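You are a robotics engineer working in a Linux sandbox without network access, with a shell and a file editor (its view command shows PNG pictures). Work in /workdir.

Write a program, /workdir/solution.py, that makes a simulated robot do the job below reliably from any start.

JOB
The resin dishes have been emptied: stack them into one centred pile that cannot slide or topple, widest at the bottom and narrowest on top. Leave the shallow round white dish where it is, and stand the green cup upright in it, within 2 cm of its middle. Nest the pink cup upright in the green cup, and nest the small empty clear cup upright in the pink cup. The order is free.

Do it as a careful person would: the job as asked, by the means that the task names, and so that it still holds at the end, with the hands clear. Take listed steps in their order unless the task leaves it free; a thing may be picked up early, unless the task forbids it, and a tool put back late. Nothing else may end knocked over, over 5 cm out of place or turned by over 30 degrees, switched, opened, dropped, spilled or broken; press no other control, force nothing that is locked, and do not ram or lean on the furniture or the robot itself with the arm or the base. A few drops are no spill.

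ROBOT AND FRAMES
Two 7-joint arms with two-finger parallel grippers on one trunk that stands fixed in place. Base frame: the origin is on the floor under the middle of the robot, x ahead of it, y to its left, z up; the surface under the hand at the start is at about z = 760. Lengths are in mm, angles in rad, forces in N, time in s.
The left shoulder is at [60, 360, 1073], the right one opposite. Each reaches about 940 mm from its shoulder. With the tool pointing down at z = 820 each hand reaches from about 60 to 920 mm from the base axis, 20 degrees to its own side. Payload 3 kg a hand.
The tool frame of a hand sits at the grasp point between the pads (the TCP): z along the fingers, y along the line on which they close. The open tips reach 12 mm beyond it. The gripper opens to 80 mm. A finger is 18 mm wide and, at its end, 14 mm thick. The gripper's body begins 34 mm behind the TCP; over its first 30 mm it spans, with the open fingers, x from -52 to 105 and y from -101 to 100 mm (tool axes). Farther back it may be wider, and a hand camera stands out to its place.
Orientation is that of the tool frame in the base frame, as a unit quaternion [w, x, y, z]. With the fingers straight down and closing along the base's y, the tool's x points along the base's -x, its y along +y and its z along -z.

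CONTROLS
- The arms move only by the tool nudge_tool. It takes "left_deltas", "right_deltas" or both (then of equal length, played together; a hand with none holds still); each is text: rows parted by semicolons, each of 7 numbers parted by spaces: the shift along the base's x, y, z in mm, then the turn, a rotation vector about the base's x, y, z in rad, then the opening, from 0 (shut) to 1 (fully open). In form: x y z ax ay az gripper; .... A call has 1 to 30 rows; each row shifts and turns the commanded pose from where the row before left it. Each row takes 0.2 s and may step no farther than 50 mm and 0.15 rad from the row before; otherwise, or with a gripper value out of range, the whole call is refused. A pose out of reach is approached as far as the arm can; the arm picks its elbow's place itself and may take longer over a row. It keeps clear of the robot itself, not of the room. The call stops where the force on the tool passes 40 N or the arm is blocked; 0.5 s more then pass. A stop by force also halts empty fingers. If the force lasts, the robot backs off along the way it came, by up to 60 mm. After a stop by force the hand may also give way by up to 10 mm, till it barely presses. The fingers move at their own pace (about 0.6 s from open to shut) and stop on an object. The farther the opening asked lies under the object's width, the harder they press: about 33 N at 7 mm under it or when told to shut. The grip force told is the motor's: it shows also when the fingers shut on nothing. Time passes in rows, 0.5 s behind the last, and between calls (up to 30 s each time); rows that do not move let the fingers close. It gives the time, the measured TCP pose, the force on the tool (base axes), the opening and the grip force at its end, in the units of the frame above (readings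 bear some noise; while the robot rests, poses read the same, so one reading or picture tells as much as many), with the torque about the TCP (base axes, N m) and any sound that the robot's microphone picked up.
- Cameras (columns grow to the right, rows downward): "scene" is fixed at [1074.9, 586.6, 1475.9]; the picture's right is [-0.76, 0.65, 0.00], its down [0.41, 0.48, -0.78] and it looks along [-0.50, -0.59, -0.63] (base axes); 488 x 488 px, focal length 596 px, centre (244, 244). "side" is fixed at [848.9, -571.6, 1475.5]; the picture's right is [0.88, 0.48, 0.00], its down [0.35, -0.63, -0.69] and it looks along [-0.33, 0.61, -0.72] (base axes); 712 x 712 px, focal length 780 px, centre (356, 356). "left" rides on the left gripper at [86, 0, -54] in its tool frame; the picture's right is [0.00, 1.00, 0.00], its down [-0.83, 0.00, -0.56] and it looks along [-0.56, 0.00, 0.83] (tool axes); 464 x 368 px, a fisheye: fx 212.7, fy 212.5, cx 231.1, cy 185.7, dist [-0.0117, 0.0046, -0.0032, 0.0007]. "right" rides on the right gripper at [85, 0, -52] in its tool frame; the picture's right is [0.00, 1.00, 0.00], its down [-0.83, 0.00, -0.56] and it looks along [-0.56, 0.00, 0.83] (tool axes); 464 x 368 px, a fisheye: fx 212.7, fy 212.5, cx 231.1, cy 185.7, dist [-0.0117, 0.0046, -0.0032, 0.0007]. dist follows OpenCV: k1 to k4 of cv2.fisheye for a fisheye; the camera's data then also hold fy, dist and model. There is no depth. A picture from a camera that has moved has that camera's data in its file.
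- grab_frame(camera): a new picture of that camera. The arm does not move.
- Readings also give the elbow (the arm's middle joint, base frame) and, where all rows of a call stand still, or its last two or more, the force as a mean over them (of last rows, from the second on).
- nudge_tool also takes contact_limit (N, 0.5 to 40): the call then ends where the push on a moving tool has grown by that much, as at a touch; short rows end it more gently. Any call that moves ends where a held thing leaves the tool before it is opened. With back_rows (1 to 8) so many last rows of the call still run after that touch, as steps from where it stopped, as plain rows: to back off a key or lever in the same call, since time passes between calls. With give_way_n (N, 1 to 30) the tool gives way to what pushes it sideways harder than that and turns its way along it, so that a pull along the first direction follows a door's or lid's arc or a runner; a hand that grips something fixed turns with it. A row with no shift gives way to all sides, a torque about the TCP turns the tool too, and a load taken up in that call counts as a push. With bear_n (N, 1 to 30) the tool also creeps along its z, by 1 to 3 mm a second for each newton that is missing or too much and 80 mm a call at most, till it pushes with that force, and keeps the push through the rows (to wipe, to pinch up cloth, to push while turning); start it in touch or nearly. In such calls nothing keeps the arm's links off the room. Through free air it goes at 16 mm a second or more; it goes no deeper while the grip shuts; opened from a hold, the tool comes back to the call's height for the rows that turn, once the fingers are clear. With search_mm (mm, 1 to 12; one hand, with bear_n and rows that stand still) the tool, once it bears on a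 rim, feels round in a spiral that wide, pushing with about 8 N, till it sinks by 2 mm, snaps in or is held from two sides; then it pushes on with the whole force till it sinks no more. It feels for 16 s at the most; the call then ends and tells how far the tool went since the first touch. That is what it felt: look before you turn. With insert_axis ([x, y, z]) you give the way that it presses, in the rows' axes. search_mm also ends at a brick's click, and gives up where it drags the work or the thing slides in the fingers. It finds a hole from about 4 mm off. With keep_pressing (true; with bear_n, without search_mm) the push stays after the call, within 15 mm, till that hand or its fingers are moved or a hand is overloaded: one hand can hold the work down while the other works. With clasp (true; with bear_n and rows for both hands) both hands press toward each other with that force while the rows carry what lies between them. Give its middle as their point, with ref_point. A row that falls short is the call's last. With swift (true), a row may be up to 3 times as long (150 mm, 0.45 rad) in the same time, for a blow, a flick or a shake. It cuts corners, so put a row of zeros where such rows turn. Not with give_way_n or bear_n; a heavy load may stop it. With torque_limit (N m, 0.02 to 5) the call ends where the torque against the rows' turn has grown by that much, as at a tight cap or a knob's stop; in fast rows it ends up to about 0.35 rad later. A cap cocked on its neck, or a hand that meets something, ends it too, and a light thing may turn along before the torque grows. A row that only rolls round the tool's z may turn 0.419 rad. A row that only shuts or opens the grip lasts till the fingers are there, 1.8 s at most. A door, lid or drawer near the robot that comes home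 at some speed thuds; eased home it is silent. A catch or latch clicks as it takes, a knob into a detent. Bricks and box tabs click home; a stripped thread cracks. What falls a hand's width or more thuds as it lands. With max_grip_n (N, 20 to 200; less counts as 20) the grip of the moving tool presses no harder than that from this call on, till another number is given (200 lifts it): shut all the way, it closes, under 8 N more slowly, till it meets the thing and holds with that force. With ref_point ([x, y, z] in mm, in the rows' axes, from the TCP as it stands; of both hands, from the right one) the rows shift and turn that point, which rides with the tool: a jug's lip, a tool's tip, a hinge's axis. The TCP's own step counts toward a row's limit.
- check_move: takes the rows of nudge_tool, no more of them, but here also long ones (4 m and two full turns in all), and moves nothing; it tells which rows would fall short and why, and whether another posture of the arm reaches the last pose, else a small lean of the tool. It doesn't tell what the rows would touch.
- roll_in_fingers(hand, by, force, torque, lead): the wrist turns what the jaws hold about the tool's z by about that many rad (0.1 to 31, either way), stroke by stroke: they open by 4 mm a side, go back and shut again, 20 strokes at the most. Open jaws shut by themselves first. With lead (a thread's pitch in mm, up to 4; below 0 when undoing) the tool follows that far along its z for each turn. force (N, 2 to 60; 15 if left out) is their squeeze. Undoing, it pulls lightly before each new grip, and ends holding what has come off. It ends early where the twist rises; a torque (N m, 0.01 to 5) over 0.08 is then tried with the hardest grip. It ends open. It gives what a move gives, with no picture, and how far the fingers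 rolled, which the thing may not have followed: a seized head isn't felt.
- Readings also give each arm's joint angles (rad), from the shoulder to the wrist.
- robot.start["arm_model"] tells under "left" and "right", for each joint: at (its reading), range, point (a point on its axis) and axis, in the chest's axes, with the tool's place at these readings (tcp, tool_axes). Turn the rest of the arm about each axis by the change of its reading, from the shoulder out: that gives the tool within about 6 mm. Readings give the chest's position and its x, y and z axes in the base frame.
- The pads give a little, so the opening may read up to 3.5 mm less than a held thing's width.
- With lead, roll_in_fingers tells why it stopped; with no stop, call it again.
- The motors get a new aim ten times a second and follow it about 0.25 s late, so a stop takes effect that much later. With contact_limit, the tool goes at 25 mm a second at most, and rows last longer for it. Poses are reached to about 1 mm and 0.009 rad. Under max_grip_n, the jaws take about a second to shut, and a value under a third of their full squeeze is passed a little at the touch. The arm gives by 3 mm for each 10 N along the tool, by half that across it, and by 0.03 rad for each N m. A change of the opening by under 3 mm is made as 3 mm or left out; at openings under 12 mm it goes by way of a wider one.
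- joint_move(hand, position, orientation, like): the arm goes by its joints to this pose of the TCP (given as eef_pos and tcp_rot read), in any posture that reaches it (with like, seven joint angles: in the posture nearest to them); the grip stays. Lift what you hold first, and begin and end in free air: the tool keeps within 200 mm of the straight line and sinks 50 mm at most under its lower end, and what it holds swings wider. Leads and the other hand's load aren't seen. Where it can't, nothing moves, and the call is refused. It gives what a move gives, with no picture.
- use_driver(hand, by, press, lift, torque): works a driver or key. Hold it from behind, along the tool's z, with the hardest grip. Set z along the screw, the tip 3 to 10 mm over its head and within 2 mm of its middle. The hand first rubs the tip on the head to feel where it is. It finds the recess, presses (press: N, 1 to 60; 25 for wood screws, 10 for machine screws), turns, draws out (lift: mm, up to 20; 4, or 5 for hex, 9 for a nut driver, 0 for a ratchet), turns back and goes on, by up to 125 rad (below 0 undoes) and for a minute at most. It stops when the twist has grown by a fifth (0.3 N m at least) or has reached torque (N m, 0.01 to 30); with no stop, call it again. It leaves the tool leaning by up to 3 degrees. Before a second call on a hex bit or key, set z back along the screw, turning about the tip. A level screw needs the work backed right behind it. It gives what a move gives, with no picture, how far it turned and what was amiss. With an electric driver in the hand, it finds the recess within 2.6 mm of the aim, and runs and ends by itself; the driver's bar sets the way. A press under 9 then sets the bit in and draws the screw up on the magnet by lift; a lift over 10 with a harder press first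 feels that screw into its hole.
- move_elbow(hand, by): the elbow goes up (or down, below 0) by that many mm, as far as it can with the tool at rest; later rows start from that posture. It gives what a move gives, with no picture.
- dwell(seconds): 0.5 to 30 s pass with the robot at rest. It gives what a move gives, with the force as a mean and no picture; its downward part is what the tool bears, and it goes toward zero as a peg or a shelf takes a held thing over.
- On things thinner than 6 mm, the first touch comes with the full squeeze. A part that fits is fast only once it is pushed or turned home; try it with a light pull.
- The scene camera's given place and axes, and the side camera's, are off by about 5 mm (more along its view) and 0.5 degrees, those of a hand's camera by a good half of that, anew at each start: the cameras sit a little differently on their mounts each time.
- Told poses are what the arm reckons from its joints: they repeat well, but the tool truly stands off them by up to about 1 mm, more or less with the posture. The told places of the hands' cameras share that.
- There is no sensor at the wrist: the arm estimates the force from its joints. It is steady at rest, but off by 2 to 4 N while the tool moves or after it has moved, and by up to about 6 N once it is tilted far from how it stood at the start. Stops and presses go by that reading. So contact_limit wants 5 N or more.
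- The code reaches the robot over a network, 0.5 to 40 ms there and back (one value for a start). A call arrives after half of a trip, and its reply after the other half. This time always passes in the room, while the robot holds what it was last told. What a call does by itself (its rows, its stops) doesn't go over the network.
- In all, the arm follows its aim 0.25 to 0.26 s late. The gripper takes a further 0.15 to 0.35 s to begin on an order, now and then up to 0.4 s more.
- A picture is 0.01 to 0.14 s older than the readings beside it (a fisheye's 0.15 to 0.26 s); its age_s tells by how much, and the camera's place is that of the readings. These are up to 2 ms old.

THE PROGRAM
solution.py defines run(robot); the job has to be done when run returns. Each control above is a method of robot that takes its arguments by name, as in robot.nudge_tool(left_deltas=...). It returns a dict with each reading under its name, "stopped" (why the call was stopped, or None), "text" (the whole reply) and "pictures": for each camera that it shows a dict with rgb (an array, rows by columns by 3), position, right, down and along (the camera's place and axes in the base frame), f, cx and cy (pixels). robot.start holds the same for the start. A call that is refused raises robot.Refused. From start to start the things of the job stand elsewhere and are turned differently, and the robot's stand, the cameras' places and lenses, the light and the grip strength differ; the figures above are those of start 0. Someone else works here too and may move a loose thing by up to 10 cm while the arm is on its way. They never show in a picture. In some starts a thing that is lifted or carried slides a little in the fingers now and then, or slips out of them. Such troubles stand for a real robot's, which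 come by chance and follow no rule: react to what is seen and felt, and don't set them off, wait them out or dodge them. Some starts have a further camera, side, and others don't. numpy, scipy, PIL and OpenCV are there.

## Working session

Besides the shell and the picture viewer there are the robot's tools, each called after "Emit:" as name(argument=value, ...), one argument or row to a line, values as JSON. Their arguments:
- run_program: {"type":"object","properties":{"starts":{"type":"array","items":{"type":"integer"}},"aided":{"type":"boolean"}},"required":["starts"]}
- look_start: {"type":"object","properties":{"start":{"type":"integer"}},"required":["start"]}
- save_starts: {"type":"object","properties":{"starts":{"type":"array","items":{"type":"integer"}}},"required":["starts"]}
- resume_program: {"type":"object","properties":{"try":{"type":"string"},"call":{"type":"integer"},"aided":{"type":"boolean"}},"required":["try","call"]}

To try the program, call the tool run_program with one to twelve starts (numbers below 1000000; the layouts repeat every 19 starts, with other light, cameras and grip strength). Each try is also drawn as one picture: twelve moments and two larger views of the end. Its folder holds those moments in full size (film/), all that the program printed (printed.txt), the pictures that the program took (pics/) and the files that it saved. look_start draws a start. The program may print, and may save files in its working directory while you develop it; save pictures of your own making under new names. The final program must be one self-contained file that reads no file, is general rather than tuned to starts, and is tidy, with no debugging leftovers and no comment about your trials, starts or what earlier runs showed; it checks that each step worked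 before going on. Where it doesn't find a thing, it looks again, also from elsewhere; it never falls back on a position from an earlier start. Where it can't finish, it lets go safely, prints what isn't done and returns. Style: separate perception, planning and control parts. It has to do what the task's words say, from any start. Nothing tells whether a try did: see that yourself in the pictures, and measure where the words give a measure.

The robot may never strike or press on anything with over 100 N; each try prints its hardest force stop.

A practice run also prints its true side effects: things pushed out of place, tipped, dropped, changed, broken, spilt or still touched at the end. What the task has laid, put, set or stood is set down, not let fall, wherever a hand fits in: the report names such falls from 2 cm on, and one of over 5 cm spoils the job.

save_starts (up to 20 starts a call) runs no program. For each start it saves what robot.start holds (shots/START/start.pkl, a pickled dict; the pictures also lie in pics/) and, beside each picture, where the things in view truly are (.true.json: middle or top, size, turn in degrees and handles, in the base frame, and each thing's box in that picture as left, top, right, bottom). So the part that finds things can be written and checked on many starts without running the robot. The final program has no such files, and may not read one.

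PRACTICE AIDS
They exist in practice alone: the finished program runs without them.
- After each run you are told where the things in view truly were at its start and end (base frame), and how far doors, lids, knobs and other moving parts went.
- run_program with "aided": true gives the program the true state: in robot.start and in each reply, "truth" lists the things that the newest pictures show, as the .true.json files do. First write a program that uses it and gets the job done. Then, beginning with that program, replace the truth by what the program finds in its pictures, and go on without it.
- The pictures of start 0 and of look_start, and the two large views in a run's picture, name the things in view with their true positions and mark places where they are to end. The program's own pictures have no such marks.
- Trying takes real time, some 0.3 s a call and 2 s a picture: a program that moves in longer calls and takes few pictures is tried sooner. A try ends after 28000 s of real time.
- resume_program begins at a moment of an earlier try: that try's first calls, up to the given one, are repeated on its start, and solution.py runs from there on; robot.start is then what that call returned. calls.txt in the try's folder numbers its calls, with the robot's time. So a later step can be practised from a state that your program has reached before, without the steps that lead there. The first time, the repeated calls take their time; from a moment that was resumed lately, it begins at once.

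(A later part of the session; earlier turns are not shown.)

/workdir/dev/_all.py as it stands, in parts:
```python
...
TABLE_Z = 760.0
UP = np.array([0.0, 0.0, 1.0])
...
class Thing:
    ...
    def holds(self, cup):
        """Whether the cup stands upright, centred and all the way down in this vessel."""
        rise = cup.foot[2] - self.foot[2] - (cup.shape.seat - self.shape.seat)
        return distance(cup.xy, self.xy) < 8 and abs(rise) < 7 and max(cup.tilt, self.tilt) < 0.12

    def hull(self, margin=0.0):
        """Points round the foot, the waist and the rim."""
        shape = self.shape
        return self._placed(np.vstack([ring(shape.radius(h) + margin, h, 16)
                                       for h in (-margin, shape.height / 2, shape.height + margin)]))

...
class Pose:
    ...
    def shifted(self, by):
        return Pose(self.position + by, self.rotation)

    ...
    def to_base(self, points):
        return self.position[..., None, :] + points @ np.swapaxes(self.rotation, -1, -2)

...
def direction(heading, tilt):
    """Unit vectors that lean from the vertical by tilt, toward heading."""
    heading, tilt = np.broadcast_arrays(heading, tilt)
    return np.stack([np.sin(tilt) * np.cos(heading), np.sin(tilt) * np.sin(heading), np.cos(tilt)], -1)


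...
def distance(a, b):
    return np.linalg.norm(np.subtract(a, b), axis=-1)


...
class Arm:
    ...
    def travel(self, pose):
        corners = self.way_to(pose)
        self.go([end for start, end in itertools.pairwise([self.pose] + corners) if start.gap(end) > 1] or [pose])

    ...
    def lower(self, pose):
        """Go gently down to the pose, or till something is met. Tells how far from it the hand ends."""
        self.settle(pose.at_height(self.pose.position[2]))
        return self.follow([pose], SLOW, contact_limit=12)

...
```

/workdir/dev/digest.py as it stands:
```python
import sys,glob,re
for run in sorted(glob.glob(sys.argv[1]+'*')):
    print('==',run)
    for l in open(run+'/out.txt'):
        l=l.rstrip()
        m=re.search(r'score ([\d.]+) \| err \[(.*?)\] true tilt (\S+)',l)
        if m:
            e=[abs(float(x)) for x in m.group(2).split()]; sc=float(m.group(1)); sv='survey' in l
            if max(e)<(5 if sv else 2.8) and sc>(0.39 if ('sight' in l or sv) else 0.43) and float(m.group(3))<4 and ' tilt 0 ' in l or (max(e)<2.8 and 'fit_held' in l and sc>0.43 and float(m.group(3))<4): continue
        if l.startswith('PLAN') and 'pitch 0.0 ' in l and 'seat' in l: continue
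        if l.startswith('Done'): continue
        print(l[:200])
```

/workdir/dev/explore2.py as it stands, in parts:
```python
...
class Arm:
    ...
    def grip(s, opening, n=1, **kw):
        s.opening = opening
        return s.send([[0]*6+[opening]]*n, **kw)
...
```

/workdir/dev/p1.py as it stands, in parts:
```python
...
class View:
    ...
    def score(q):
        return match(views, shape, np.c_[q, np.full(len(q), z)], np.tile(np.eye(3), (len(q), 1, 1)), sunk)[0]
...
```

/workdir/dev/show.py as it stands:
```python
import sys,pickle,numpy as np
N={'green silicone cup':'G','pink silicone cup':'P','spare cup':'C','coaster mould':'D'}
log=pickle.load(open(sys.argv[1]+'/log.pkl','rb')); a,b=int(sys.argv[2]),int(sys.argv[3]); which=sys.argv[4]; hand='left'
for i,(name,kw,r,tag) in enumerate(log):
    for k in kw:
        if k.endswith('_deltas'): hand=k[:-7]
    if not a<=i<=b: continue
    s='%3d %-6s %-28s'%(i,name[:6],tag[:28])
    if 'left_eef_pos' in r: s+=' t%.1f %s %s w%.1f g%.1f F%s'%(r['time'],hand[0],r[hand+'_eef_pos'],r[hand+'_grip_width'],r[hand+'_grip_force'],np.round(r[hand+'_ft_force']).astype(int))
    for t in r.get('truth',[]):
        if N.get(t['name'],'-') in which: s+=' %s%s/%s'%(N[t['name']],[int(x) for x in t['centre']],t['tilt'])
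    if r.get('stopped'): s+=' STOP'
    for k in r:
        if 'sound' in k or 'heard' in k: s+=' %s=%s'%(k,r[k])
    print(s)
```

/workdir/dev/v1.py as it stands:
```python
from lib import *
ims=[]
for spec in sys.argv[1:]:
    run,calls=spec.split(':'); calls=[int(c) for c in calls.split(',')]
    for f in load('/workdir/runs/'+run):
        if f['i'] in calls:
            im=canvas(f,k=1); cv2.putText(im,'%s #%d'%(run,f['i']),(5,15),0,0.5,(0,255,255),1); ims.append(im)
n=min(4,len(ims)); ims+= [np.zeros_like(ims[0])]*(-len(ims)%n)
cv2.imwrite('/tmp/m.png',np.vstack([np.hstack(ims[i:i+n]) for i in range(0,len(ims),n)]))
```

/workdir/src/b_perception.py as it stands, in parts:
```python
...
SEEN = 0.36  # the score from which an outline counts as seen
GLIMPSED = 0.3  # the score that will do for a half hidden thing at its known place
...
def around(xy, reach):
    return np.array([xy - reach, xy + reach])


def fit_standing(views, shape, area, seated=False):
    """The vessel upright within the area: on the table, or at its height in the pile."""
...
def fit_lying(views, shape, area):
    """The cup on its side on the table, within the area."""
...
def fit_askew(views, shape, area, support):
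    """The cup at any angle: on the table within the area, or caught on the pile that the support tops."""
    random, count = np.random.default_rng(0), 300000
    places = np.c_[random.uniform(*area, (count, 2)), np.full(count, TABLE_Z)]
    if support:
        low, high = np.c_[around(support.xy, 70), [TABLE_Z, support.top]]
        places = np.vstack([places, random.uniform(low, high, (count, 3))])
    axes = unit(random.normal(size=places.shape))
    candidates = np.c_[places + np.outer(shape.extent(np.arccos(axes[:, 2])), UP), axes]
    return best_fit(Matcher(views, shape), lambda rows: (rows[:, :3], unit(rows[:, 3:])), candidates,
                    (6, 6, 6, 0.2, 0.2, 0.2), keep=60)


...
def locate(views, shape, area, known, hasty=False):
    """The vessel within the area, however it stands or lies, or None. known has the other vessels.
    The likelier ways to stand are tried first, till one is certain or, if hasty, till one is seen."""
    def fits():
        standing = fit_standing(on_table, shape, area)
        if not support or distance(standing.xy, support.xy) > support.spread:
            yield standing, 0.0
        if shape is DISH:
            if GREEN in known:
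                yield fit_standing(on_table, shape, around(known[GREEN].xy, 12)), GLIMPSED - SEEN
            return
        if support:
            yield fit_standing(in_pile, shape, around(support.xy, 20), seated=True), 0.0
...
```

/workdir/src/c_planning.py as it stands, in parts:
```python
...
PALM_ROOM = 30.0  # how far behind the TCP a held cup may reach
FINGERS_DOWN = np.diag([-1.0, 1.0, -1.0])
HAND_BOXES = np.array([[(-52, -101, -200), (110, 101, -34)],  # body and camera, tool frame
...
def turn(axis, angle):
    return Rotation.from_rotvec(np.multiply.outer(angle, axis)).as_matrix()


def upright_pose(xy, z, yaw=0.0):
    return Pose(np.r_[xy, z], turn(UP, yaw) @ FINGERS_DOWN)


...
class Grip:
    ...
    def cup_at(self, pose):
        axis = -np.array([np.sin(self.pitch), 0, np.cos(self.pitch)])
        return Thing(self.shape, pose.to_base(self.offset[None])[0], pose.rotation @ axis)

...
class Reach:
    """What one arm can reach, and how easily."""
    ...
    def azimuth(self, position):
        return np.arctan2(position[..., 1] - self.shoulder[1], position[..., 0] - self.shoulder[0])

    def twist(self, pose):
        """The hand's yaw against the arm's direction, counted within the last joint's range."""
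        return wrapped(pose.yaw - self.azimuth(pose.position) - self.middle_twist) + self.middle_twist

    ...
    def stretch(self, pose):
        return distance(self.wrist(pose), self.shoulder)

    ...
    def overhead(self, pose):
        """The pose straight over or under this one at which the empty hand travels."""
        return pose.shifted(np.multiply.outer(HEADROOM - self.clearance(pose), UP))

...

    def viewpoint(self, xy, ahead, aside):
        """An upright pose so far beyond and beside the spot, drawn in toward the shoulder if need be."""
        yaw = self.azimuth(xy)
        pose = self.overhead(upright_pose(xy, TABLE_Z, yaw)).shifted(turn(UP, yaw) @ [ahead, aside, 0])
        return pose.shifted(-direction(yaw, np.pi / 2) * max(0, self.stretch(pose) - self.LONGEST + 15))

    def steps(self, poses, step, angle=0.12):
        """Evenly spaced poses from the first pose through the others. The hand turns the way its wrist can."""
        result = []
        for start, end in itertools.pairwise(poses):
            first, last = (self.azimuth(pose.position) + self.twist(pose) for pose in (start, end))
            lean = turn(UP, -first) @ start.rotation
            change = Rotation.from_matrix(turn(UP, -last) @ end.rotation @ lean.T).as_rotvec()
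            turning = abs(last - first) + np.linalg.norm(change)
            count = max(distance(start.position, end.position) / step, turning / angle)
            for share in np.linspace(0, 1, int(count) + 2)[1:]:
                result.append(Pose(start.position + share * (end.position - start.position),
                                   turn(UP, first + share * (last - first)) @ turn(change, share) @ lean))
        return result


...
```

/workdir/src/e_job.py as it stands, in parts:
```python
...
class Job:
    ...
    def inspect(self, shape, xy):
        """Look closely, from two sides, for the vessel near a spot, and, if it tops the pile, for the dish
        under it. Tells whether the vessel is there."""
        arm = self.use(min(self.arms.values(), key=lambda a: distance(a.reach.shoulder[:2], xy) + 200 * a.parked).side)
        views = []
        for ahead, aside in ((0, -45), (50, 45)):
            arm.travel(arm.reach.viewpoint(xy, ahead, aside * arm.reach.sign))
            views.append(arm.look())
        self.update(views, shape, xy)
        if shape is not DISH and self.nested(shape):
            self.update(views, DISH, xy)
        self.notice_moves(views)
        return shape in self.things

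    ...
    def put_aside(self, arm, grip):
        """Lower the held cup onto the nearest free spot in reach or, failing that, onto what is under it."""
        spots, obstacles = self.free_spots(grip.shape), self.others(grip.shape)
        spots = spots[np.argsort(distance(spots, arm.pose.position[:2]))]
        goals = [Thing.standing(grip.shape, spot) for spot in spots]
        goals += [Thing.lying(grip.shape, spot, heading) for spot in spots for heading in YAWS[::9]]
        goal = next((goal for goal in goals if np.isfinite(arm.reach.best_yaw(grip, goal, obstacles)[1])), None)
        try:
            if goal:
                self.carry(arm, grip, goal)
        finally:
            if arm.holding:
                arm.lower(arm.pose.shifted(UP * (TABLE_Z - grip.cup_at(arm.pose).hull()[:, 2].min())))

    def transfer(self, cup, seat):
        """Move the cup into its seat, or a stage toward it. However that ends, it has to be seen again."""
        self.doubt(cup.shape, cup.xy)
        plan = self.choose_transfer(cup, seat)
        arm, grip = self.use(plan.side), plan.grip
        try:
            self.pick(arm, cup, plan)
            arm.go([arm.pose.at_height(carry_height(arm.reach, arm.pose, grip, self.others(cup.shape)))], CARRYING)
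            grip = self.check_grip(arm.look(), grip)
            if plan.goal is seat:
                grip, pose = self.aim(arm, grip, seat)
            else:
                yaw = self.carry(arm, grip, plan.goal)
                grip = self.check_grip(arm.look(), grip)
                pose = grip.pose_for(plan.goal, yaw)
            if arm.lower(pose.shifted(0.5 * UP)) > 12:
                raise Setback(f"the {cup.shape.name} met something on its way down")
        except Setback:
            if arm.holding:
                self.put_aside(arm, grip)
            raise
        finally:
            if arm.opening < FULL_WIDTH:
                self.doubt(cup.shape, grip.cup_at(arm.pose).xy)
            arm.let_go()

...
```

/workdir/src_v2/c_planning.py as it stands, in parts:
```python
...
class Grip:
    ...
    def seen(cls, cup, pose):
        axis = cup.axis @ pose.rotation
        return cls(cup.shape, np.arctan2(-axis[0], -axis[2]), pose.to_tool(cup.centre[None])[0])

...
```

```bash
cd /workdir; python3 - <<'E'
def sub(f,a,b):
    s=open(f).read(); assert s.count(a)==1,(f,a,s.count(a)); open(f,'w').write(s.replace(a,b))
sub('src/b_perception.py','''    The likelier ways to stand are tried first, till one is certain or, if hasty, till one is seen."""
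''','''    The likelier ways to stand are tried first, till one is certain or, if hasty, till one is seen.
    The more poses a fit could choose from, the more is taken off its score."""
''')
sub('src/b_perception.py','''        if support:
            yield fit_standing(in_pile, shape, around(support.xy, 20), seated=True), 0.0
        yield fit_lying(on_table, shape, area), 0.01
        yield fit_askew(in_pile, shape, area, support), 0.03
''','''        if support:
            seated = fit_standing(in_pile, shape, around(support.xy, 20), seated=True)
            yield seated, GLIMPSED - SEEN if shape.clear and support.holds(seated) else 0.0
        yield fit_lying(on_table, shape, area), 0.025
        askew = fit_askew(in_pile, shape, area, support)
        yield askew, 0.03 if support and distance(askew.xy, support.xy) < 100 else 0.08
''')
s=open('src/c_planning.py').read()
a=s.index('    def viewpoint(self'); b=s.index('    def steps(self')
s=s[:a]+'''    def viewpoint(self, xy, short, aside):
        """An upright pose with the camera so far short of and beside the spot. Where the arm is too short for
        that, the hand swings its camera outward and, if need be, is drawn in toward the shoulder."""
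        outward = self.azimuth(xy)
        eye = np.r_[xy, TABLE_Z] + turn(UP, outward) @ [-short, aside, 0]
        for swing in (0.0, 0.5, 1.0, 1.5):
            pose = upright_pose(eye[:2], eye[2], outward - np.sign(aside) * swing)
            pose = self.overhead(pose.shifted(-CAMERA_OUT * pose.rotation[:, 0]))
            excess = max(0, self.stretch(pose) - self.LONGEST + 15)
            if excess < 25:
                break
        return pose.shifted(-excess * direction(outward, np.pi / 2))

'''+s[b:]
open('src/c_planning.py','w').write(s)
sub('src/c_planning.py','''FINGERS_DOWN =''','''RELEASE_GAP = 2.0  # a cup is let go this far over its place, so that the hand never presses on the pile
CAMERA_OUT = 86.0  # from the TCP along the tool's x
FINGERS_DOWN =''')
sub('src/e_job.py','''        for ahead, aside in ((0, -45), (50, 45)):
            arm.travel(arm.reach.viewpoint(xy, ahead, aside * arm.reach.sign))
''','''        for short, aside in ((86, -45), (36, 45)):
            arm.travel(arm.reach.viewpoint(xy, short, aside * arm.reach.sign))
''')
sub('src/e_job.py','pose.shifted(0.5 * UP)','pose.shifted(RELEASE_GAP * UP)')
sub('src/e_job.py','''                arm.lower(arm.pose.shifted(UP * (TABLE_Z - grip.cup_at(arm.pose).hull()[:, 2].min())))''',
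'''                height = grip.cup_at(arm.pose).hull()[:, 2].min() - TABLE_Z
                arm.lower(arm.pose.shifted((RELEASE_GAP - height) * UP))''')
E
cd dev; python3 - <<'E'
from lib import *
r=Reach('left')
for xy in([600,100],[700,-50],[768,-77],[808,-7],[850,0],[900,300]):
    xy=np.array(xy,float)
    for sh,asd in((86,-45),(36,45)):
        p=r.viewpoint(xy,sh,asd); eye=p.to_base(np.array([[86,0,-54.]]))[0]
        print(xy,p.position.round(),'yaw %.2f'%p.yaw,'twist %.2f'%r.twist(p),'eye',(turn(UP,-r.azimuth(xy))@(eye-np.r_[xy,760])).round(),'stretch %.0f'%r.stretch(p))
E
cd ..; ./build.sh dev
```

```text
[600. 100.] [580.  59. 946.] yaw -0.45 twist 0.07 eye [-86. -45. 240.] stretch 519
[600. 100.] [665. 119. 946.] yaw -0.45 twist -0.07 eye [-36.  45. 240.] stretch 569
[700. -50.] [676. -88. 946.] yaw -0.57 twist 0.06 eye [-86. -45. 240.] stretch 678
[700. -50.] [694. -79. 946.] yaw -1.57 twist -0.96 eye [-36.  45. 240.] stretch 688
[768. -77.] [733. -23. 946.] yaw 0.45 twist 0.96 eye [-104.  -45.  240.] stretch 691
[768. -77.] [697. -81. 946.] yaw -2.05 twist -1.45 eye [-65.  45. 240.] stretch 691
[808.  -7.] [767.  44. 946.] yaw 0.54 twist 0.96 eye [-106.  -45.  240.] stretch 691
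[808.  -7.] [736. -17. 946.] yaw -1.96 twist -1.45 eye [-66.  45. 240.] stretch 691
[850.   0.] [781.  76. 946.] yaw 1.07 twist 1.45 eye [-101.  -45.  240.] stretch 691
[850.   0.] [747.   2. 946.] yaw -1.93 twist -1.45 eye [-100.   45.  240.] stretch 691
[900. 300.] [823. 346. 946.] yaw 1.43 twist 1.45 eye [-86. -45. 240.] stretch 680
[900. 300.] [829. 264. 946.] yaw -1.57 twist -1.45 eye [-75.  45. 240.] stretch 691
1238 solution.py
```

Emit:
run_program(
  starts=[13,17,32,36,27,9],
  aided=true,
)

```text
start 13: the program ran to its end; ended at 130 s after 88 calls; force stops 0; side effects: none; picture: runs/020_start13/film.png
truly, at the start (base frame, mm): green silicone cup middle [660.0, -288.0, 788.0], turned 58.0 degrees; coaster mould middle [766.0, -75.0, 768.0], turned 6.0 degrees; pink silicone cup middle [760.0, 158.0, 788.0], turned -83.0 degrees; spare cup middle [704.0, 314.0, 793.0], turned -58.0 degrees; kitchen scale tare button middle [809.0, 365.0, 779.0], slid to -0.0 (shut 0.0, open 2.0); charm mould right edge middle [895.0, -143.0, 762.0], turned to -0.0 degrees (shut 0.0, open 80.0)
truly, at the end (base frame, mm): green silicone cup middle [767.0, -75.0, 792.0], turned 67.0 degrees; coaster mould middle [766.0, -75.0, 768.0], turned 6.0 degrees; pink silicone cup middle [767.0, -75.0, 816.0], turned -134.0 degrees; spare cup middle [767.0, -75.0, 828.0], turned -87.0 degrees; silver key clip middle [605.0, -661.0, 762.0], turned -90.0 degrees; brass key clip middle [595.0, -706.0, 762.0], turned -90.0 degrees; stir stick middle [634.0, 682.0, 761.0], turned -94.0 degrees; stir stick middle [666.0, 690.0, 761.0], turned -89.0 degrees; timer dial middle [565.0, 790.0, 808.0], turned to 0.0 degrees (shut 0.0, open 355.0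); stir stick middle [698.0, 682.0, 761.0], turned -92.0 degrees; kitchen timer middle [565.0, 790.0, 777.0], turned -90.0 degrees; art brush middle [795.0, -540.0, 765.0], turned -88.0 degrees; oval flag charm middle [732.0, -791.0, 912.0], turned -90.0 degrees; stir stick middle [730.0, 690.0, 761.0], turned -87.0 degrees; sanding block middle [750.0, -685.0, 775.0], turned 0.0 degrees; kitchen scale tare button middle [809.0, 365.0, 779.0], slid to -0.0 (shut 0.0, open 2.0)
truly, parts that move: kitchen scale tare button slides from 0 (shut) to 2 (open) mm: -0 at the start, -0 to -0 on the way, -0 at the end; charm mould right edge turns from 0 (shut) to 80 (open) degrees: -0 at the start, -0 to -0 on the way, -0 at the end; letter mould left edge turns from 0 (shut) to 80 (open) degrees: 0 at the start, 0 to 0 on the way, 0 at the end; letter mould right edge turns from 0 (shut) to 80 (open) degrees: 0 at the start, 0 to 0 on the way, 0 at the end; charm mould left edge turns from 0 (shut) to 80 (open) degrees: 0 at the start, 0 to 0 on the way, 0 at the end; timer dial turns from 0 (shut) to 355 (open) degrees: 0 at the start, 0 to 0 on the way, 0 at the end
Done: the green, pink and clear cups are nested in the white dish.

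start 17: the program ran to its end; ended at 143 s after 88 calls; force stops 0; side effects: none; picture: runs/020_start17/film.png
truly, at the start (base frame, mm): green silicone cup middle [719.0, -325.0, 788.0], turned 167.0 degrees; coaster mould middle [808.0, -7.0, 768.0], turned 2.0 degrees; pink silicone cup middle [626.0, 129.0, 788.0], turned 21.0 degrees; spare cup middle [722.0, 435.0, 793.0], turned 89.0 degrees
truly, at the end (base frame, mm): green silicone cup middle [808.0, -7.0, 792.0], turned -173.0 degrees; coaster mould middle [808.0, -7.0, 768.0], turned 2.0 degrees; pink silicone cup middle [808.0, -7.0, 816.0], turned 1.0 degrees; spare cup middle [808.0, -7.0, 829.0], turned 49.0 degrees; silver key clip middle [655.0, -611.0, 762.0], turned -90.0 degrees; brass key clip middle [645.0, -656.0, 762.0], turned -90.0 degrees; oval flag charm middle [782.0, -741.0, 912.0], turned -90.0 degrees; key ring middle [669.0, -751.0, 766.0], turned -90.0 degrees; stir stick middle [684.0, 732.0, 761.0], turned -94.0 degrees; key ring middle [642.0, -774.0, 766.0], turned -65.0 degrees; sanding block middle [800.0, -635.0, 775.0], turned 0.0 degrees; fittings tray middle [645.0, -790.0, 768.0], turned -90.0 degrees; key ring middle [641.0, -803.0, 766.0], turned -40.0 degrees; art brush middle [845.0, -490.0, 765.0], turned -88.0 degrees
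truly, parts that move: kitchen scale tare button slides from 0 (shut) to 2 (open) mm: -0 at the start, -0 to -0 on the way, -0 at the end; letter mould left edge turns from 0 (shut) to 80 (open) degrees: 0 at the start, 0 to 0 on the way, 0 at the end; letter mould right edge turns from 0 (shut) to 80 (open) degrees: 0 at the start, 0 to 0 on the way, 0 at the end; charm mould left edge turns from 0 (shut) to 80 (open) degrees: 0 at the start, 0 to 0 on the way, 0 at the end; charm mould right edge turns from 0 (shut) to 80 (open) degrees: -0 at the start, -0 to -0 on the way, -0 at the end; silver key clip gate turns from 0 (shut) to 30 (open) degrees: -0 at the start, -0 to -0 on the way, -0 at the end; brass key clip gate turns from 0 (shut) to 30 (open) degrees: -0 at the start, -0 to -0 on the way, -0 at the end
Done: the green, pink and clear cups are nested in the white dish.

start 32: the program ran to its end; ended at 130 s after 87 calls; force stops 0; side effects: none; picture: runs/020_start32/film.png
truly, at the start (base frame, mm): green silicone cup middle [660.0, -288.0, 788.0], turned 58.0 degrees; coaster mould middle [766.0, -75.0, 768.0], turned 6.0 degrees; pink silicone cup middle [760.0, 158.0, 788.0], turned -83.0 degrees; spare cup middle [704.0, 314.0, 793.0], turned -58.0 degrees; kitchen scale tare button middle [809.0, 365.0, 779.0], slid to -0.0 (shut 0.0, open 2.0); letter mould left edge middle [893.0, 216.0, 765.0], turned to 0.0 degrees (shut 0.0, open 80.0); resin l letter middle [869.0, 76.0, 766.0], turned -90.0 degrees; letter mould middle [895.0, 150.0, 765.0], turned -90.0 degrees; letter mould right edge middle [894.0, 82.0, 765.0], turned to 0.0 degrees (shut 0.0, open 80.0); kitchen scale middle [895.0, 420.0, 769.0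], turned -90.0 degrees
truly, at the end (base frame, mm): green silicone cup middle [767.0, -75.0, 792.0], turned 68.0 degrees; coaster mould middle [766.0, -75.0, 768.0], turned 6.0 degrees; pink silicone cup middle [767.0, -75.0, 816.0], turned -133.0 degrees; spare cup middle [767.0, -75.0, 829.0], turned -87.0 degrees; silver key clip middle [605.0, -661.0, 762.0], turned -90.0 degrees; brass key clip middle [595.0, -706.0, 762.0], turned -90.0 degrees; stir stick middle [634.0, 682.0, 761.0], turned -94.0 degrees; stir stick middle [666.0, 690.0, 761.0], turned -89.0 degrees; timer dial middle [565.0, 790.0, 808.0], turned to 0.0 degrees (shut 0.0, open 355.0); stir stick middle [698.0, 682.0, 761.0], turned -92.0 degrees; kitchen timer middle [565.0, 790.0, 777.0], turned -90.0 degrees; art brush middle [795.0, -540.0, 765.0], turned -88.0 degrees; oval flag charm middle [732.0, -791.0, 912.0], turned -90.0 degrees; stir stick middle [730.0, 690.0, 761.0], turned -87.0 degrees; sanding block middle [750.0, -685.0, 775.0], turned 0.0 degrees; kitchen scale tare button middle [809.0, 365.0, 779.0], slid to -0.0 (shut 0.0, open 2.0)
truly, parts that move: kitchen scale tare button slides from 0 (shut) to 2 (open) mm: -0 at the start, -0 to -0 on the way, -0 at the end; letter mould left edge turns from 0 (shut) to 80 (open) degrees: 0 at the start, 0 to 0 on the way, 0 at the end; letter mould right edge turns from 0 (shut) to 80 (open) degrees: 0 at the start, 0 to 0 on the way, 0 at the end; charm mould left edge turns from 0 (shut) to 80 (open) degrees: 0 at the start, 0 to 0 on the way, 0 at the end; charm mould right edge turns from 0 (shut) to 80 (open) degrees: -0 at the start, -0 to -0 on the way, -0 at the end; timer dial turns from 0 (shut) to 355 (open)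 degrees: 0 at the start, 0 to 0 on the way, 0 at the end
Done: the green, pink and clear cups are nested in the white dish.

start 36: the program ran to its end; ended at 205 s after 118 calls; force stops 0; side effects: none; picture: runs/020_start36/film.png
truly, at the start (base frame, mm): green silicone cup middle [719.0, -325.0, 788.0], turned 167.0 degrees; coaster mould middle [808.0, -7.0, 768.0], turned 2.0 degrees; pink silicone cup middle [626.0, 129.0, 788.0], turned 21.0 degrees; spare cup middle [722.0, 435.0, 793.0], turned 89.0 degrees
truly, at the end (base frame, mm): green silicone cup middle [810.0, -7.0, 792.0], turned -175.0 degrees; coaster mould middle [808.0, -7.0, 768.0], turned 2.0 degrees; pink silicone cup middle [810.0, -7.0, 816.0], turned -2.0 degrees; spare cup middle [811.0, -7.0, 828.0], turned 48.0 degrees; silver key clip middle [655.0, -611.0, 762.0], turned -90.0 degrees; brass key clip middle [645.0, -656.0, 762.0], turned -90.0 degrees; key ring middle [614.0, -774.0, 766.0], turned 35.0 degrees; oval flag charm middle [782.0, -741.0, 912.0], turned -90.0 degrees; stir stick middle [684.0, 732.0, 761.0], turned -94.0 degrees; key ring middle [642.0, -774.0, 766.0], turned -65.0 degrees; sanding block middle [800.0, -635.0, 775.0], turned 0.0 degrees; fittings tray middle [645.0, -790.0, 768.0], turned -90.0 degrees; stir stick middle [716.0, 740.0, 761.0], turned -89.0 degrees; timer dial middle [615.0, 840.0, 808.0], turned to 0.0 degrees (shut 0.0, open 355.0); key ring middle [671.0, -784.0, 766.0], turned -50.0 degrees; key ring middle [641.0, -803.0, 766.0], turned -40.0 degrees
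truly, parts that move: kitchen scale tare button slides from 0 (shut) to 2 (open) mm: -0 at the start, -0 to -0 on the way, -0 at the end; letter mould left edge turns from 0 (shut) to 80 (open) degrees: 0 at the start, 0 to 0 on the way, 0 at the end; letter mould right edge turns from 0 (shut) to 80 (open) degrees: 0 at the start, 0 to 0 on the way, 0 at the end; charm mould left edge turns from 0 (shut) to 80 (open) degrees: 0 at the start, 0 to 0 on the way, 0 at the end; charm mould right edge turns from 0 (shut) to 80 (open) degrees: -0 at the start, -0 to -0 on the way, -0 at the end; timer dial turns from 0 (shut) to 355 (open) degrees: 0 at the start, 0 to 0 on the way, 0 at the end; silver key clip gate turns from 0 (shut) to 30 (open) degrees: -0 at the start, -0 to -0 on the way, -0 at the end; brass key clip gate turns from 0 (shut) to 30 (open) degrees: -0 at the start, -0 to -0 on the way, -0 at the end
Setback: the clear cup met something on its way down.
Done: the green, pink and clear cups are nested in the white dish.

start 27: the program ran to its end; ended at 120 s after 88 calls; force stops 0; side effects: none; picture: runs/020_start27/film.png
truly, at the start (base frame, mm): green silicone cup middle [594.0, -442.0, 788.0], turned 53.0 degrees; coaster mould middle [717.0, -66.0, 768.0], turned 174.0 degrees; pink silicone cup middle [591.0, 56.0, 788.0], turned 137.0 degrees; spare cup middle [653.0, 185.0, 793.0], turned -29.0 degrees
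truly, at the end (base frame, mm): green silicone cup middle [718.0, -67.0, 792.0], turned 84.0 degrees; coaster mould middle [717.0, -66.0, 768.0], turned 174.0 degrees; pink silicone cup middle [718.0, -67.0, 817.0], turned 118.0 degrees; spare cup middle [718.0, -67.0, 829.0], turned -38.0 degrees; silver key clip middle [555.0, -661.0, 762.0], turned -90.0 degrees; brass key clip middle [545.0, -706.0, 762.0], turned -90.0 degrees; art brush middle [745.0, -540.0, 765.0], turned -88.0 degrees; oval flag charm middle [682.0, -791.0, 912.0], turned -90.0 degrees; kitchen scale tare button middle [759.0, 365.0, 779.0], slid to -0.0 (shut 0.0, open 2.0); sanding block middle [700.0, -685.0, 775.0], turned 0.0 degrees; key ring middle [514.0, -795.0, 766.0], turned 10.0 degrees; key ring middle [541.0, -795.0, 766.0], turned -91.0 degrees; key ring middle [569.0, -801.0, 766.0], turned -90.0 degrees; rough glitter coaster middle [818.0, -505.0, 764.0], turned -90.0 degrees; key ring middle [514.0, -824.0, 766.0], turned 35.0 degrees; key ring middle [542.0, -824.0, 766.0], turned -65.0 degrees
truly, parts that move: letter mould left edge turns from 0 (shut) to 80 (open) degrees: 0 at the start, 0 to 0 on the way, 0 at the end; letter mould right edge turns from 0 (shut) to 80 (open) degrees: 0 at the start, 0 to 0 on the way, 0 at the end; charm mould left edge turns from 0 (shut) to 80 (open) degrees: 0 at the start, 0 to 0 on the way, 0 at the end; kitchen scale tare button slides from 0 (shut) to 2 (open) mm: -0 at the start, -0 to -0 on the way, -0 at the end; charm mould right edge turns from 0 (shut) to 80 (open) degrees: -0 at the start, -0 to -0 on the way, -0 at the end; silver key clip gate turns from 0 (shut) to 30 (open) degrees: -0 at the start, -0 to -0 on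 the way, -0 at the end; brass key clip gate turns from 0 (shut) to 30 (open) degrees: -0 at the start, -0 to -0 on the way, -0 at the end; timer dial turns from 0 (shut) to 355 (open) degrees: 0 at the start, 0 to 0 on the way, 0 at the end
Done: the green, pink and clear cups are nested in the white dish.

start 9: the program ran to its end; ended at 173 s after 136 calls; force stops 0; side effects: none; picture: runs/020_start9/film.png
truly, at the start (base frame, mm): green silicone cup middle [604.0, -469.0, 788.0], turned -175.0 degrees; coaster mould middle [763.0, -343.0, 768.0], turned 40.0 degrees; pink silicone cup middle [673.0, 60.0, 788.0], turned -124.0 degrees; spare cup middle [760.0, 340.0, 793.0], turned 87.0 degrees; resin l letter middle [919.0, 77.0, 766.0], turned -90.0 degrees; letter mould right edge middle [944.0, 82.0, 765.0], turned to 0.0 degrees (shut 0.0, open 80.0); letter mould middle [945.0, 150.0, 765.0], turned -90.0 degrees; letter mould left edge middle [943.0, 216.0, 765.0], turned to 0.0 degrees (shut 0.0, open 80.0)
truly, at the end (base frame, mm): green silicone cup middle [764.0, -343.0, 792.0], turned -165.0 degrees; coaster mould middle [763.0, -343.0, 768.0], turned 40.0 degrees; pink silicone cup middle [764.0, -343.0, 817.0], turned -154.0 degrees; spare cup middle [764.0, -343.0, 829.0], turned -180.0 degrees; silver key clip middle [655.0, -661.0, 762.0], turned -90.0 degrees; brass key clip middle [645.0, -706.0, 762.0], turned -90.0 degrees; stir stick middle [684.0, 682.0, 761.0], turned -94.0 degrees; timer dial middle [615.0, 790.0, 808.0], turned to 0.0 degrees (shut 0.0, open 355.0); stir stick middle [716.0, 690.0, 761.0], turned -89.0 degrees; kitchen timer middle [615.0, 790.0, 777.0], turned -90.0 degrees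; stir stick middle [748.0, 682.0, 761.0], turned -92.0 degrees; oval flag charm middle [782.0, -791.0, 912.0], turned -90.0 degrees; key ring middle [614.0, -824.0, 766.0], turned 35.0 degrees
truly, parts that move: letter mould right edge turns from 0 (shut) to 80 (open) degrees: 0 at the start, 0 to 0 on the way, 0 at the end; letter mould left edge turns from 0 (shut) to 80 (open) degrees: 0 at the start, 0 to 0 on the way, 0 at the end; kitchen scale tare button slides from 0 (shut) to 2 (open) mm: -0 at the start, -0 to -0 on the way, -0 at the end; charm mould right edge turns from 0 (shut) to 80 (open) degrees: -0 at the start, -0 to -0 on the way, -0 at the end; charm mould left edge turns from 0 (shut) to 80 (open) degrees: 0 at the start, 0 to 0 on the way, 0 at the end; timer dial turns from 0 (shut) to 355 (open) degrees: 0 at the start, 0 to 0 on the way, 0 at the end; silver key clip gate turns from 0 (shut) to 30 (open) degrees: -0 at the start, -0 to -0 on the way, -0 at the end; brass key clip gate turns from 0 (shut) to 30 (open) degrees: -0 at the start, -0 to -0 on the way, -0 at the end
Setback: the cup slipped out of the fingers.
Done: the green, pink and clear cups are nested in the white dish.
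```

```bash
cd /workdir; python3 dev/digest.py runs/020_ | cut -c1-250; python3 dev/show.py runs/020_start36 74 90 GPCD | cut -c1-230
```

```text
== runs/020_start13
  #35 t45.9 locate update white dish [766.1 -76.5 768.5] tilt 0 score 0.35 | err [ 0.1 -1.5  0.5] true tilt 0 (0.3s)
PLAN pink cup left pitch 0.3 yaws 0.17 -0.52 seat effort 8.5 (0.0s)
  #61 t84.8 locate update white dish [766.1 -76.  768.5] tilt 0 score 0.38 | err [ 0.1 -1.   0.5] true tilt 0 (0.3s)
PLAN clear cup left pitch 0.42 yaws 0.00 -0.52 seat effort 8.0 (0.0s)
  #87 t125.5 locate update clear cup [768.  -75.  826.5] tilt 0 score 0.42 | err [ 1.  -0.  -1.5] true tilt 0 (0.3s)
  #87 t125.5 locate update white dish [766.6 -75.3 768.5] tilt 0 score 0.38 | err [ 0.6 -0.3  0.5] true tilt 0 (0.3s)
END [([766.0, -75.0, 768.0], 0), ([767.0, -75.0, 792.0], 0), ([767.0, -75.0, 816.0], 0), ([767.0, -75.0, 828.0], 0)]
== runs/020_start17
PLAN green cup right pitch 0.3 yaws 0.00 0.35 seat effort 4.9 (0.0s)
  #26 t43.1 fit_standing sight_support white dish [809.3  -7.7 768.5] tilt 0 score 0.38 | err [ 1.3 -0.7  0.5] true tilt 0 (0.1s)
  #34 t57.0 locate update white dish [809.9  -8.2 768.5] tilt 0 score 0.36 | err [ 1.9 -1.2  0.5] true tilt 0 (0.3s)
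PLAN pink cup right pitch 0.3 yaws 0.70 0.35 seat effort 7.7 (0.0s)
  #60 t94.1 locate update white dish [809.6  -8.  768.5] tilt 0 score 0.37 | err [ 1.6 -1.   0.5] true tilt 0 (0.3s)
PLAN clear cup left pitch 0.42 yaws 0.17 -0.52 seat effort 8.1 (0.0s)
  #87 t138.2 locate update white dish [807.3  -7.1 768.5] tilt 0 score 0.39 | err [-0.7 -0.1  0.5] true tilt 0 (0.3s)
END [([808.0, -7.0, 768.0], 0), ([808.0, -7.0, 792.0], 0), ([808.0, -7.0, 816.0], 0), ([808.0, -7.0, 829.0], 0)]
== runs/020_start27
  #4 t4.7 locate survey white dish [718.9 -66.8 768.5] tilt 0 score 0.39 | err [ 1.9 -0.8  0.5] true tilt 0 (1.8s)
  #34 t50.0 locate update white dish [718.4 -65.2 768.5] tilt 0 score 0.38 | err [1.4 0.8 0.5] true tilt 0 (0.3s)
  #60 t79.3 locate update white dish [718.5 -64.7 768.5] tilt 0 score 0.37 | err [1.5 1.3 0.5] true tilt 0 (0.3s)
PLAN clear cup left pitch 0.17 yaws -0.35 -0.52 seat effort 6.5 (0.0s)
  #66 t88.0 refit confirm clear cup [650.1 184.1 792.5] tilt 0 score 0.50 | err [-2.9 -0.9 -0.5] true tilt 0 (0.1s)
  #87 t115.5 locate update clear cup [717.5 -68.5 826.5] tilt 0 score 0.42 | err [-0.5 -1.5 -2.5] true tilt 0 (0.3s)
  #87 t115.5 locate update white dish [715.3 -66.4 768.5] tilt 0 score 0.38 | err [-1.7 -0.4  0.5] true tilt 0 (0.4s)
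END [([717.0, -66.0, 768.0], 0), ([718.0, -67.0, 792.0], 0), ([718.0, -67.0, 817.0], 0), ([718.0, -67.0, 829.0], 0)]
== runs/020_start32
  #35 t46.2 locate update white dish [765.  -76.7 768.5] tilt 0 score 0.35 | err [-1.  -1.7  0.5] true tilt 0 (0.3s)
PLAN pink cup left pitch 0.42 yaws 0.35 -0.52 seat effort 8.4 (0.0s)
  #62 t86.3 locate update white dish [766.2 -74.7 768.5] tilt 0 score 0.38 | err [0.2 0.3 0.5] true tilt 0 (0.4s)
PLAN clear cup left pitch 0.42 yaws 0.00 -0.52 seat effort 8.0 (0.0s)
  #86 t125.0 locate update clear cup [766.8 -76.2 826.5] tilt 0 score 0.39 | err [-0.2 -1.2 -2.5] true tilt 1 (0.3s)
  #86 t125.0 locate update white dish [765.5 -75.3 768.5] tilt 0 score 0.38 | err [-0.5 -0.3  0.5] true tilt 0 (0.4s)
END [([766.0, -75.0, 768.0], 0), ([767.0, -75.0, 792.0], 0), ([767.0, -75.0, 816.0], 0), ([767.0, -75.0, 829.0], 1)]
== runs/020_start36
PLAN green cup right pitch 0.3 yaws 0.00 0.35 seat effort 4.9 (0.0s)
  #35 t58.9 locate update white dish [807.4  -7.3 768.5] tilt 0 score 0.35 | err [-0.6 -0.3  0.5] true tilt 0 (0.4s)
PLAN pink cup right pitch 0.3 yaws 0.70 0.35 seat effort 7.7 (0.0s)
  #61 t96.2 locate update white dish [807.4  -7.6 768.5] tilt 0 score 0.35 | err [-0.6 -0.6  0.5] true tilt 0 (0.4s)
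PLAN clear cup left pitch 0.42 yaws 0.17 -0.52 seat effort 8.2 (0.0s)
  #79 t123.2 fit_held check_grip clear cup [822.8 -14.7 888.6] tilt 24 score 0.33 | err [-0.2  0.3 -1.4] true tilt 24 (0.1s)
  #82 t127.8 STOP follow<lower<transfer<advance: stopped in row 7 (left hand): the force on the tool changed by as much as was asked; the commanded pose now lies on the row's line, as far along as the
Setback: the clear cup met something on its way down.
  #92 t147.5 locate update clear cup [ 804.3 -136.5  792.5] tilt 0 score 0.37 | err [-2.7 -0.5 -0.5] true tilt 0 (14.1s)
PLAN clear cup right pitch 0.42 yaws 0.70 0.52 seat effort 8.3 (0.0s)
  #117 t200.3 locate update clear cup [810.   -5.9 826.5] tilt 0 score 0.42 | err [-1.   1.1 -1.5] true tilt 1 (0.2s)
  #117 t200.3 locate update white dish [807.3  -7.6 768.5] tilt 0 score 0.36 | err [-0.7 -0.6  0.5] true tilt 0 (0.3s)
END [([808.0, -7.0, 768.0], 0), ([810.0, -7.0, 792.0], 0), ([810.0, -7.0, 816.0], 0), ([811.0, -7.0, 828.0], 1)]
== runs/020_start9
  #35 t44.9 locate update white dish [ 762.2 -343.6  768.5] tilt 0 score 0.37 | err [-0.8 -0.6  0.5] true tilt 0 (0.3s)
  #60 t77.0 locate update white dish [ 762.7 -342.6  768.5] tilt 0 score 0.38 | err [-0.3  0.4  0.5] true tilt 0 (0.3s)
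PLAN clear cup left pitch 0.0 yaws 0.00 -0.35 (array([640., 160.]), 0.0) effort 8.6 (2.1s)
PLAN clear cup right pitch 0.17 yaws 0.70 0.00 seat effort 6.5 (0.0s)
  #102 t134.7 STOP follow<go<carry<aim: stopped in row 20 (right hand): the held thing left the tool; the commanded pose is now the measured one
Setback: the cup slipped out of the fingers.
  #135 t170.0 locate update clear cup [ 764.2 -345.1  826.5] tilt 0 score 0.42 | err [ 0.2 -2.1 -2.5] true tilt 2 (0.3s)
  #135 t170.0 locate update white dish [ 762.2 -343.3  768.5] tilt 0 score 0.38 | err [-0.8 -0.3  0.5] true tilt 0 (0.3s)
END [([763.0, -343.0, 768.0], 0), ([764.0, -343.0, 792.0], 0), ([764.0, -343.0, 817.0], 0), ([764.0, -343.0, 829.0], 2)]
 74 dwell  take_hold<pick<transfer<adva t113.7 l [719.5, 432.3, 822.2] w64.9 g17.2 F[1 0 0] G[809, -8, 792]/0 D[808, -7, 768]/0 P[809, -8, 816]/0 C[722, 434, 793]/0
 75 nudge_ follow<go<transfer<advance<w t114.8 l [719.4, 432.7, 850.0] w64.9 g17.0 F[ 0 -1  0] G[809, -8, 792]/0 D[808, -7, 768]/0 P[809, -8, 816]/0 C[722, 434, 821]/0
 76 grab_f look<transfer<advance<work<r G[809, -8, 792]/0 D[808, -7, 768]/0 P[809, -8, 816]/0 C[722, 434, 821]/0
 77 nudge_ follow<go<carry<aim<transfer t121.9 l [796.8, 52.5, 916.9] w64.2 g17.2 F[ 1  0 -2] G[809, -8, 792]/0 D[808, -7, 768]/0 P[809, -8, 816]/0 C[812, 44, 891]/24
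 78 nudge_ follow<go<carry<aim<transfer t123.2 l [808.4, -4.5, 915.3] w64.2 g17.0 F[ 0  1 -1] G[809, -8, 792]/0 D[808, -7, 768]/0 P[809, -8, 816]/0 C[823, -15, 890]/24
 79 grab_f look<aim<transfer<advance<wo G[809, -8, 792]/0 D[808, -7, 768]/0 P[809, -8, 816]/0 C[823, -15, 890]/24
 80 nudge_ follow<go<settle<lower<trans t124.5 l [806.8, -7.1, 915.4] w64.2 g17.4 F[ 1  0 -1] G[809, -8, 792]/0 D[808, -7, 768]/0 P[809, -8, 816]/0 C[821, -17, 890]/24
 81 nudge_ follow<go<settle<lower<trans t125.4 l [805.9, -6.1, 915.6] w64.2 g17.5 F[ 0 -1  0] G[809, -8, 792]/0 D[808, -7, 768]/0 P[809, -8, 816]/0 C[820, -16, 890]/25
 82 nudge_ follow<lower<transfer<advanc t127.8 l [806.3, -8.0, 884.8] w64.5 g17.7 F[-1  0 -3] G[815, -11, 796]/12 D[808, -7, 768]/0 P[818, -15, 820]/12 C[821, -18, 860]/25 STOP
 83 dwell  follow<lower<transfer<advanc t129.4 l [806.2, -7.2, 885.4] w64.5 g18.0 F[0 0 1] G[815, -11, 796]/11 D[808, -7, 768]/0 P[818, -14, 820]/11 C[821, -17, 860]/24
 84 nudge_ follow<go<carry<put_aside<tr t132.6 l [757.0, -119.6, 855.4] w64.5 g17.7 F[ 0  1 -2] G[810, -7, 792]/0 D[808, -7, 768]/0 P[810, -7, 816]/0 C[776, -121, 830]/25
 85 nudge_ follow<lower<put_aside<trans t134.5 l [757.2, -118.9, 824.8] w64.5 g17.5 F[-3 -2  0] G[810, -7, 792]/0 D[808, -7, 768]/0 P[810, -7, 816]/0 C[775, -121, 800]/25
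 86 nudge_ set_fingers<let_go<transfer< t135.6 l [757.2, -118.7, 824.8] w80.1 g0.1 F[-1 -1 -1] G[810, -7, 792]/0 D[808, -7, 768]/0 P[810, -7, 816]/0 C[807, -136, 793]/0
 87 nudge_ follow<let_go<transfer<advan t137.0 l [757.3, -119.0, 864.2] w80.1 g0.1 F[-1 -2 -2] G[810, -7, 792]/0 D[808, -7, 768]/0 P[810, -7, 816]/0 C[807, -136, 793]/0
 88 nudge_ follow<go<travel<inspect<fin t140.7 l [716.8, -40.7, 945.4] w80.1 g0.0 F[ 1  0 -1] G[810, -7, 792]/0 D[808, -7, 768]/0 P[810, -7, 816]/0 C[807, -136, 793]/0
 89 grab_f look<inspect<find<advance<wo G[810, -7, 792]/0 D[808, -7, 768]/0 P[810, -7, 816]/0 C[807, -136, 793]/0
 90 nudge_ follow<go<travel<inspect<fin t146.4 l [678.5, -105.7, 945.2] w80.1 g0.0 F[ 0 -2 -1] G[810, -7, 792]/0 D[808, -7, 768]/0 P[810, -7, 816]/0 C[807, -136, 793]/0
```

```bash
cd /workdir; python3 - <<'E'
import glob,re,numpy as np
R=[]
for f in sorted(glob.glob('runs/0[12]*/out.txt')):
    for l in open(f):
        m=re.search(r'fit_held (\w+) (\w+) cup .* tilt (\d+) score ([\d.]+) \| err \[(.*?)\] true tilt (\d+)',l)
        if m: R.append((float(m.group(4)),m.group(1),m.group(2),round(float(np.linalg.norm([float(x) for x in m.group(5).split()])),1),int(m.group(3)),int(m.group(6)),f.split('/')[1],l.split()[0]))
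print(len(R)); print('lowest scores'); [print(r) for r in sorted(R)[:12]]
print('largest errors'); [print(r) for r in sorted(R,key=lambda r:-r[3])[:8]]
print('largest tilt errors'); [print(r) for r in sorted(R,key=lambda r:-abs(r[4]-r[5]))[:6]]
E
cd dev; python3 v1.py 020_start36:76,79,89,92
```

```text
699
lowest scores
(0.13, 'pick', 'clear', 88.9, 8, 83, '013_start1', '#117')
(0.14, 'pick', 'clear', 94.3, 9, 83, '013_start1', '#136')
(0.15, 'pick', 'clear', 93.2, 9, 83, '013_start1', '#98')
(0.33, 'check_grip', 'clear', 1.4, 24, 24, '020_start36', '#79')
(0.37, 'check_grip', 'clear', 1.1, 81, 83, '014_start1', '#96')
(0.37, 'pick', 'green', 0.5, 2, 5, '014_start6', '#41')
(0.39, 'check_grip', 'clear', 2.6, 83, 83, '014_start0', '#112')
(0.39, 'check_grip', 'green', 0.6, 2, 5, '014_start6', '#47')
(0.4, 'check_grip', 'clear', 4.0, 0, 0, '019_start17', '#99')
(0.4, 'check_grip', 'green', 0.9, 1, 5, '014_start6', '#49')
(0.41, 'check_grip', 'clear', 1.0, 2, 4, '014_start1', '#99')
(0.41, 'check_grip', 'clear', 1.4, 83, 83, '014_start4', '#182')
largest errors
(0.14, 'pick', 'clear', 94.3, 9, 83, '013_start1', '#136')
(0.15, 'pick', 'clear', 93.2, 9, 83, '013_start1', '#98')
(0.13, 'pick', 'clear', 88.9, 8, 83, '013_start1', '#117')
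(0.54, 'check_grip', 'pink', 5.7, 81, 78, '014_start4', '#80')
(0.53, 'check_grip', 'pink', 4.8, 84, 81, '014_start4', '#78')
(0.4, 'check_grip', 'clear', 4.0, 0, 0, '019_start17', '#99')
(0.5, 'check_grip', 'pink', 3.9, 1, 3, '014_start4', '#108')
(0.45, 'pick', 'clear', 3.8, 82, 83, '019_start7', '#113')
largest tilt errors
(0.13, 'pick', 'clear', 88.9, 8, 83, '013_start1', '#117')
(0.15, 'pick', 'clear', 93.2, 9, 83, '013_start1', '#98')
(0.14, 'pick', 'clear', 94.3, 9, 83, '013_start1', '#136')
(0.47, 'check_grip', 'pink', 3.6, 0, 5, '014_start11', '#78')
(0.43, 'check_grip', 'pink', 2.9, 76, 81, '014_start14', '#76')
(0.44, 'check_grip', 'pink', 2.8, 1, 6, '014_start14', '#79')
```

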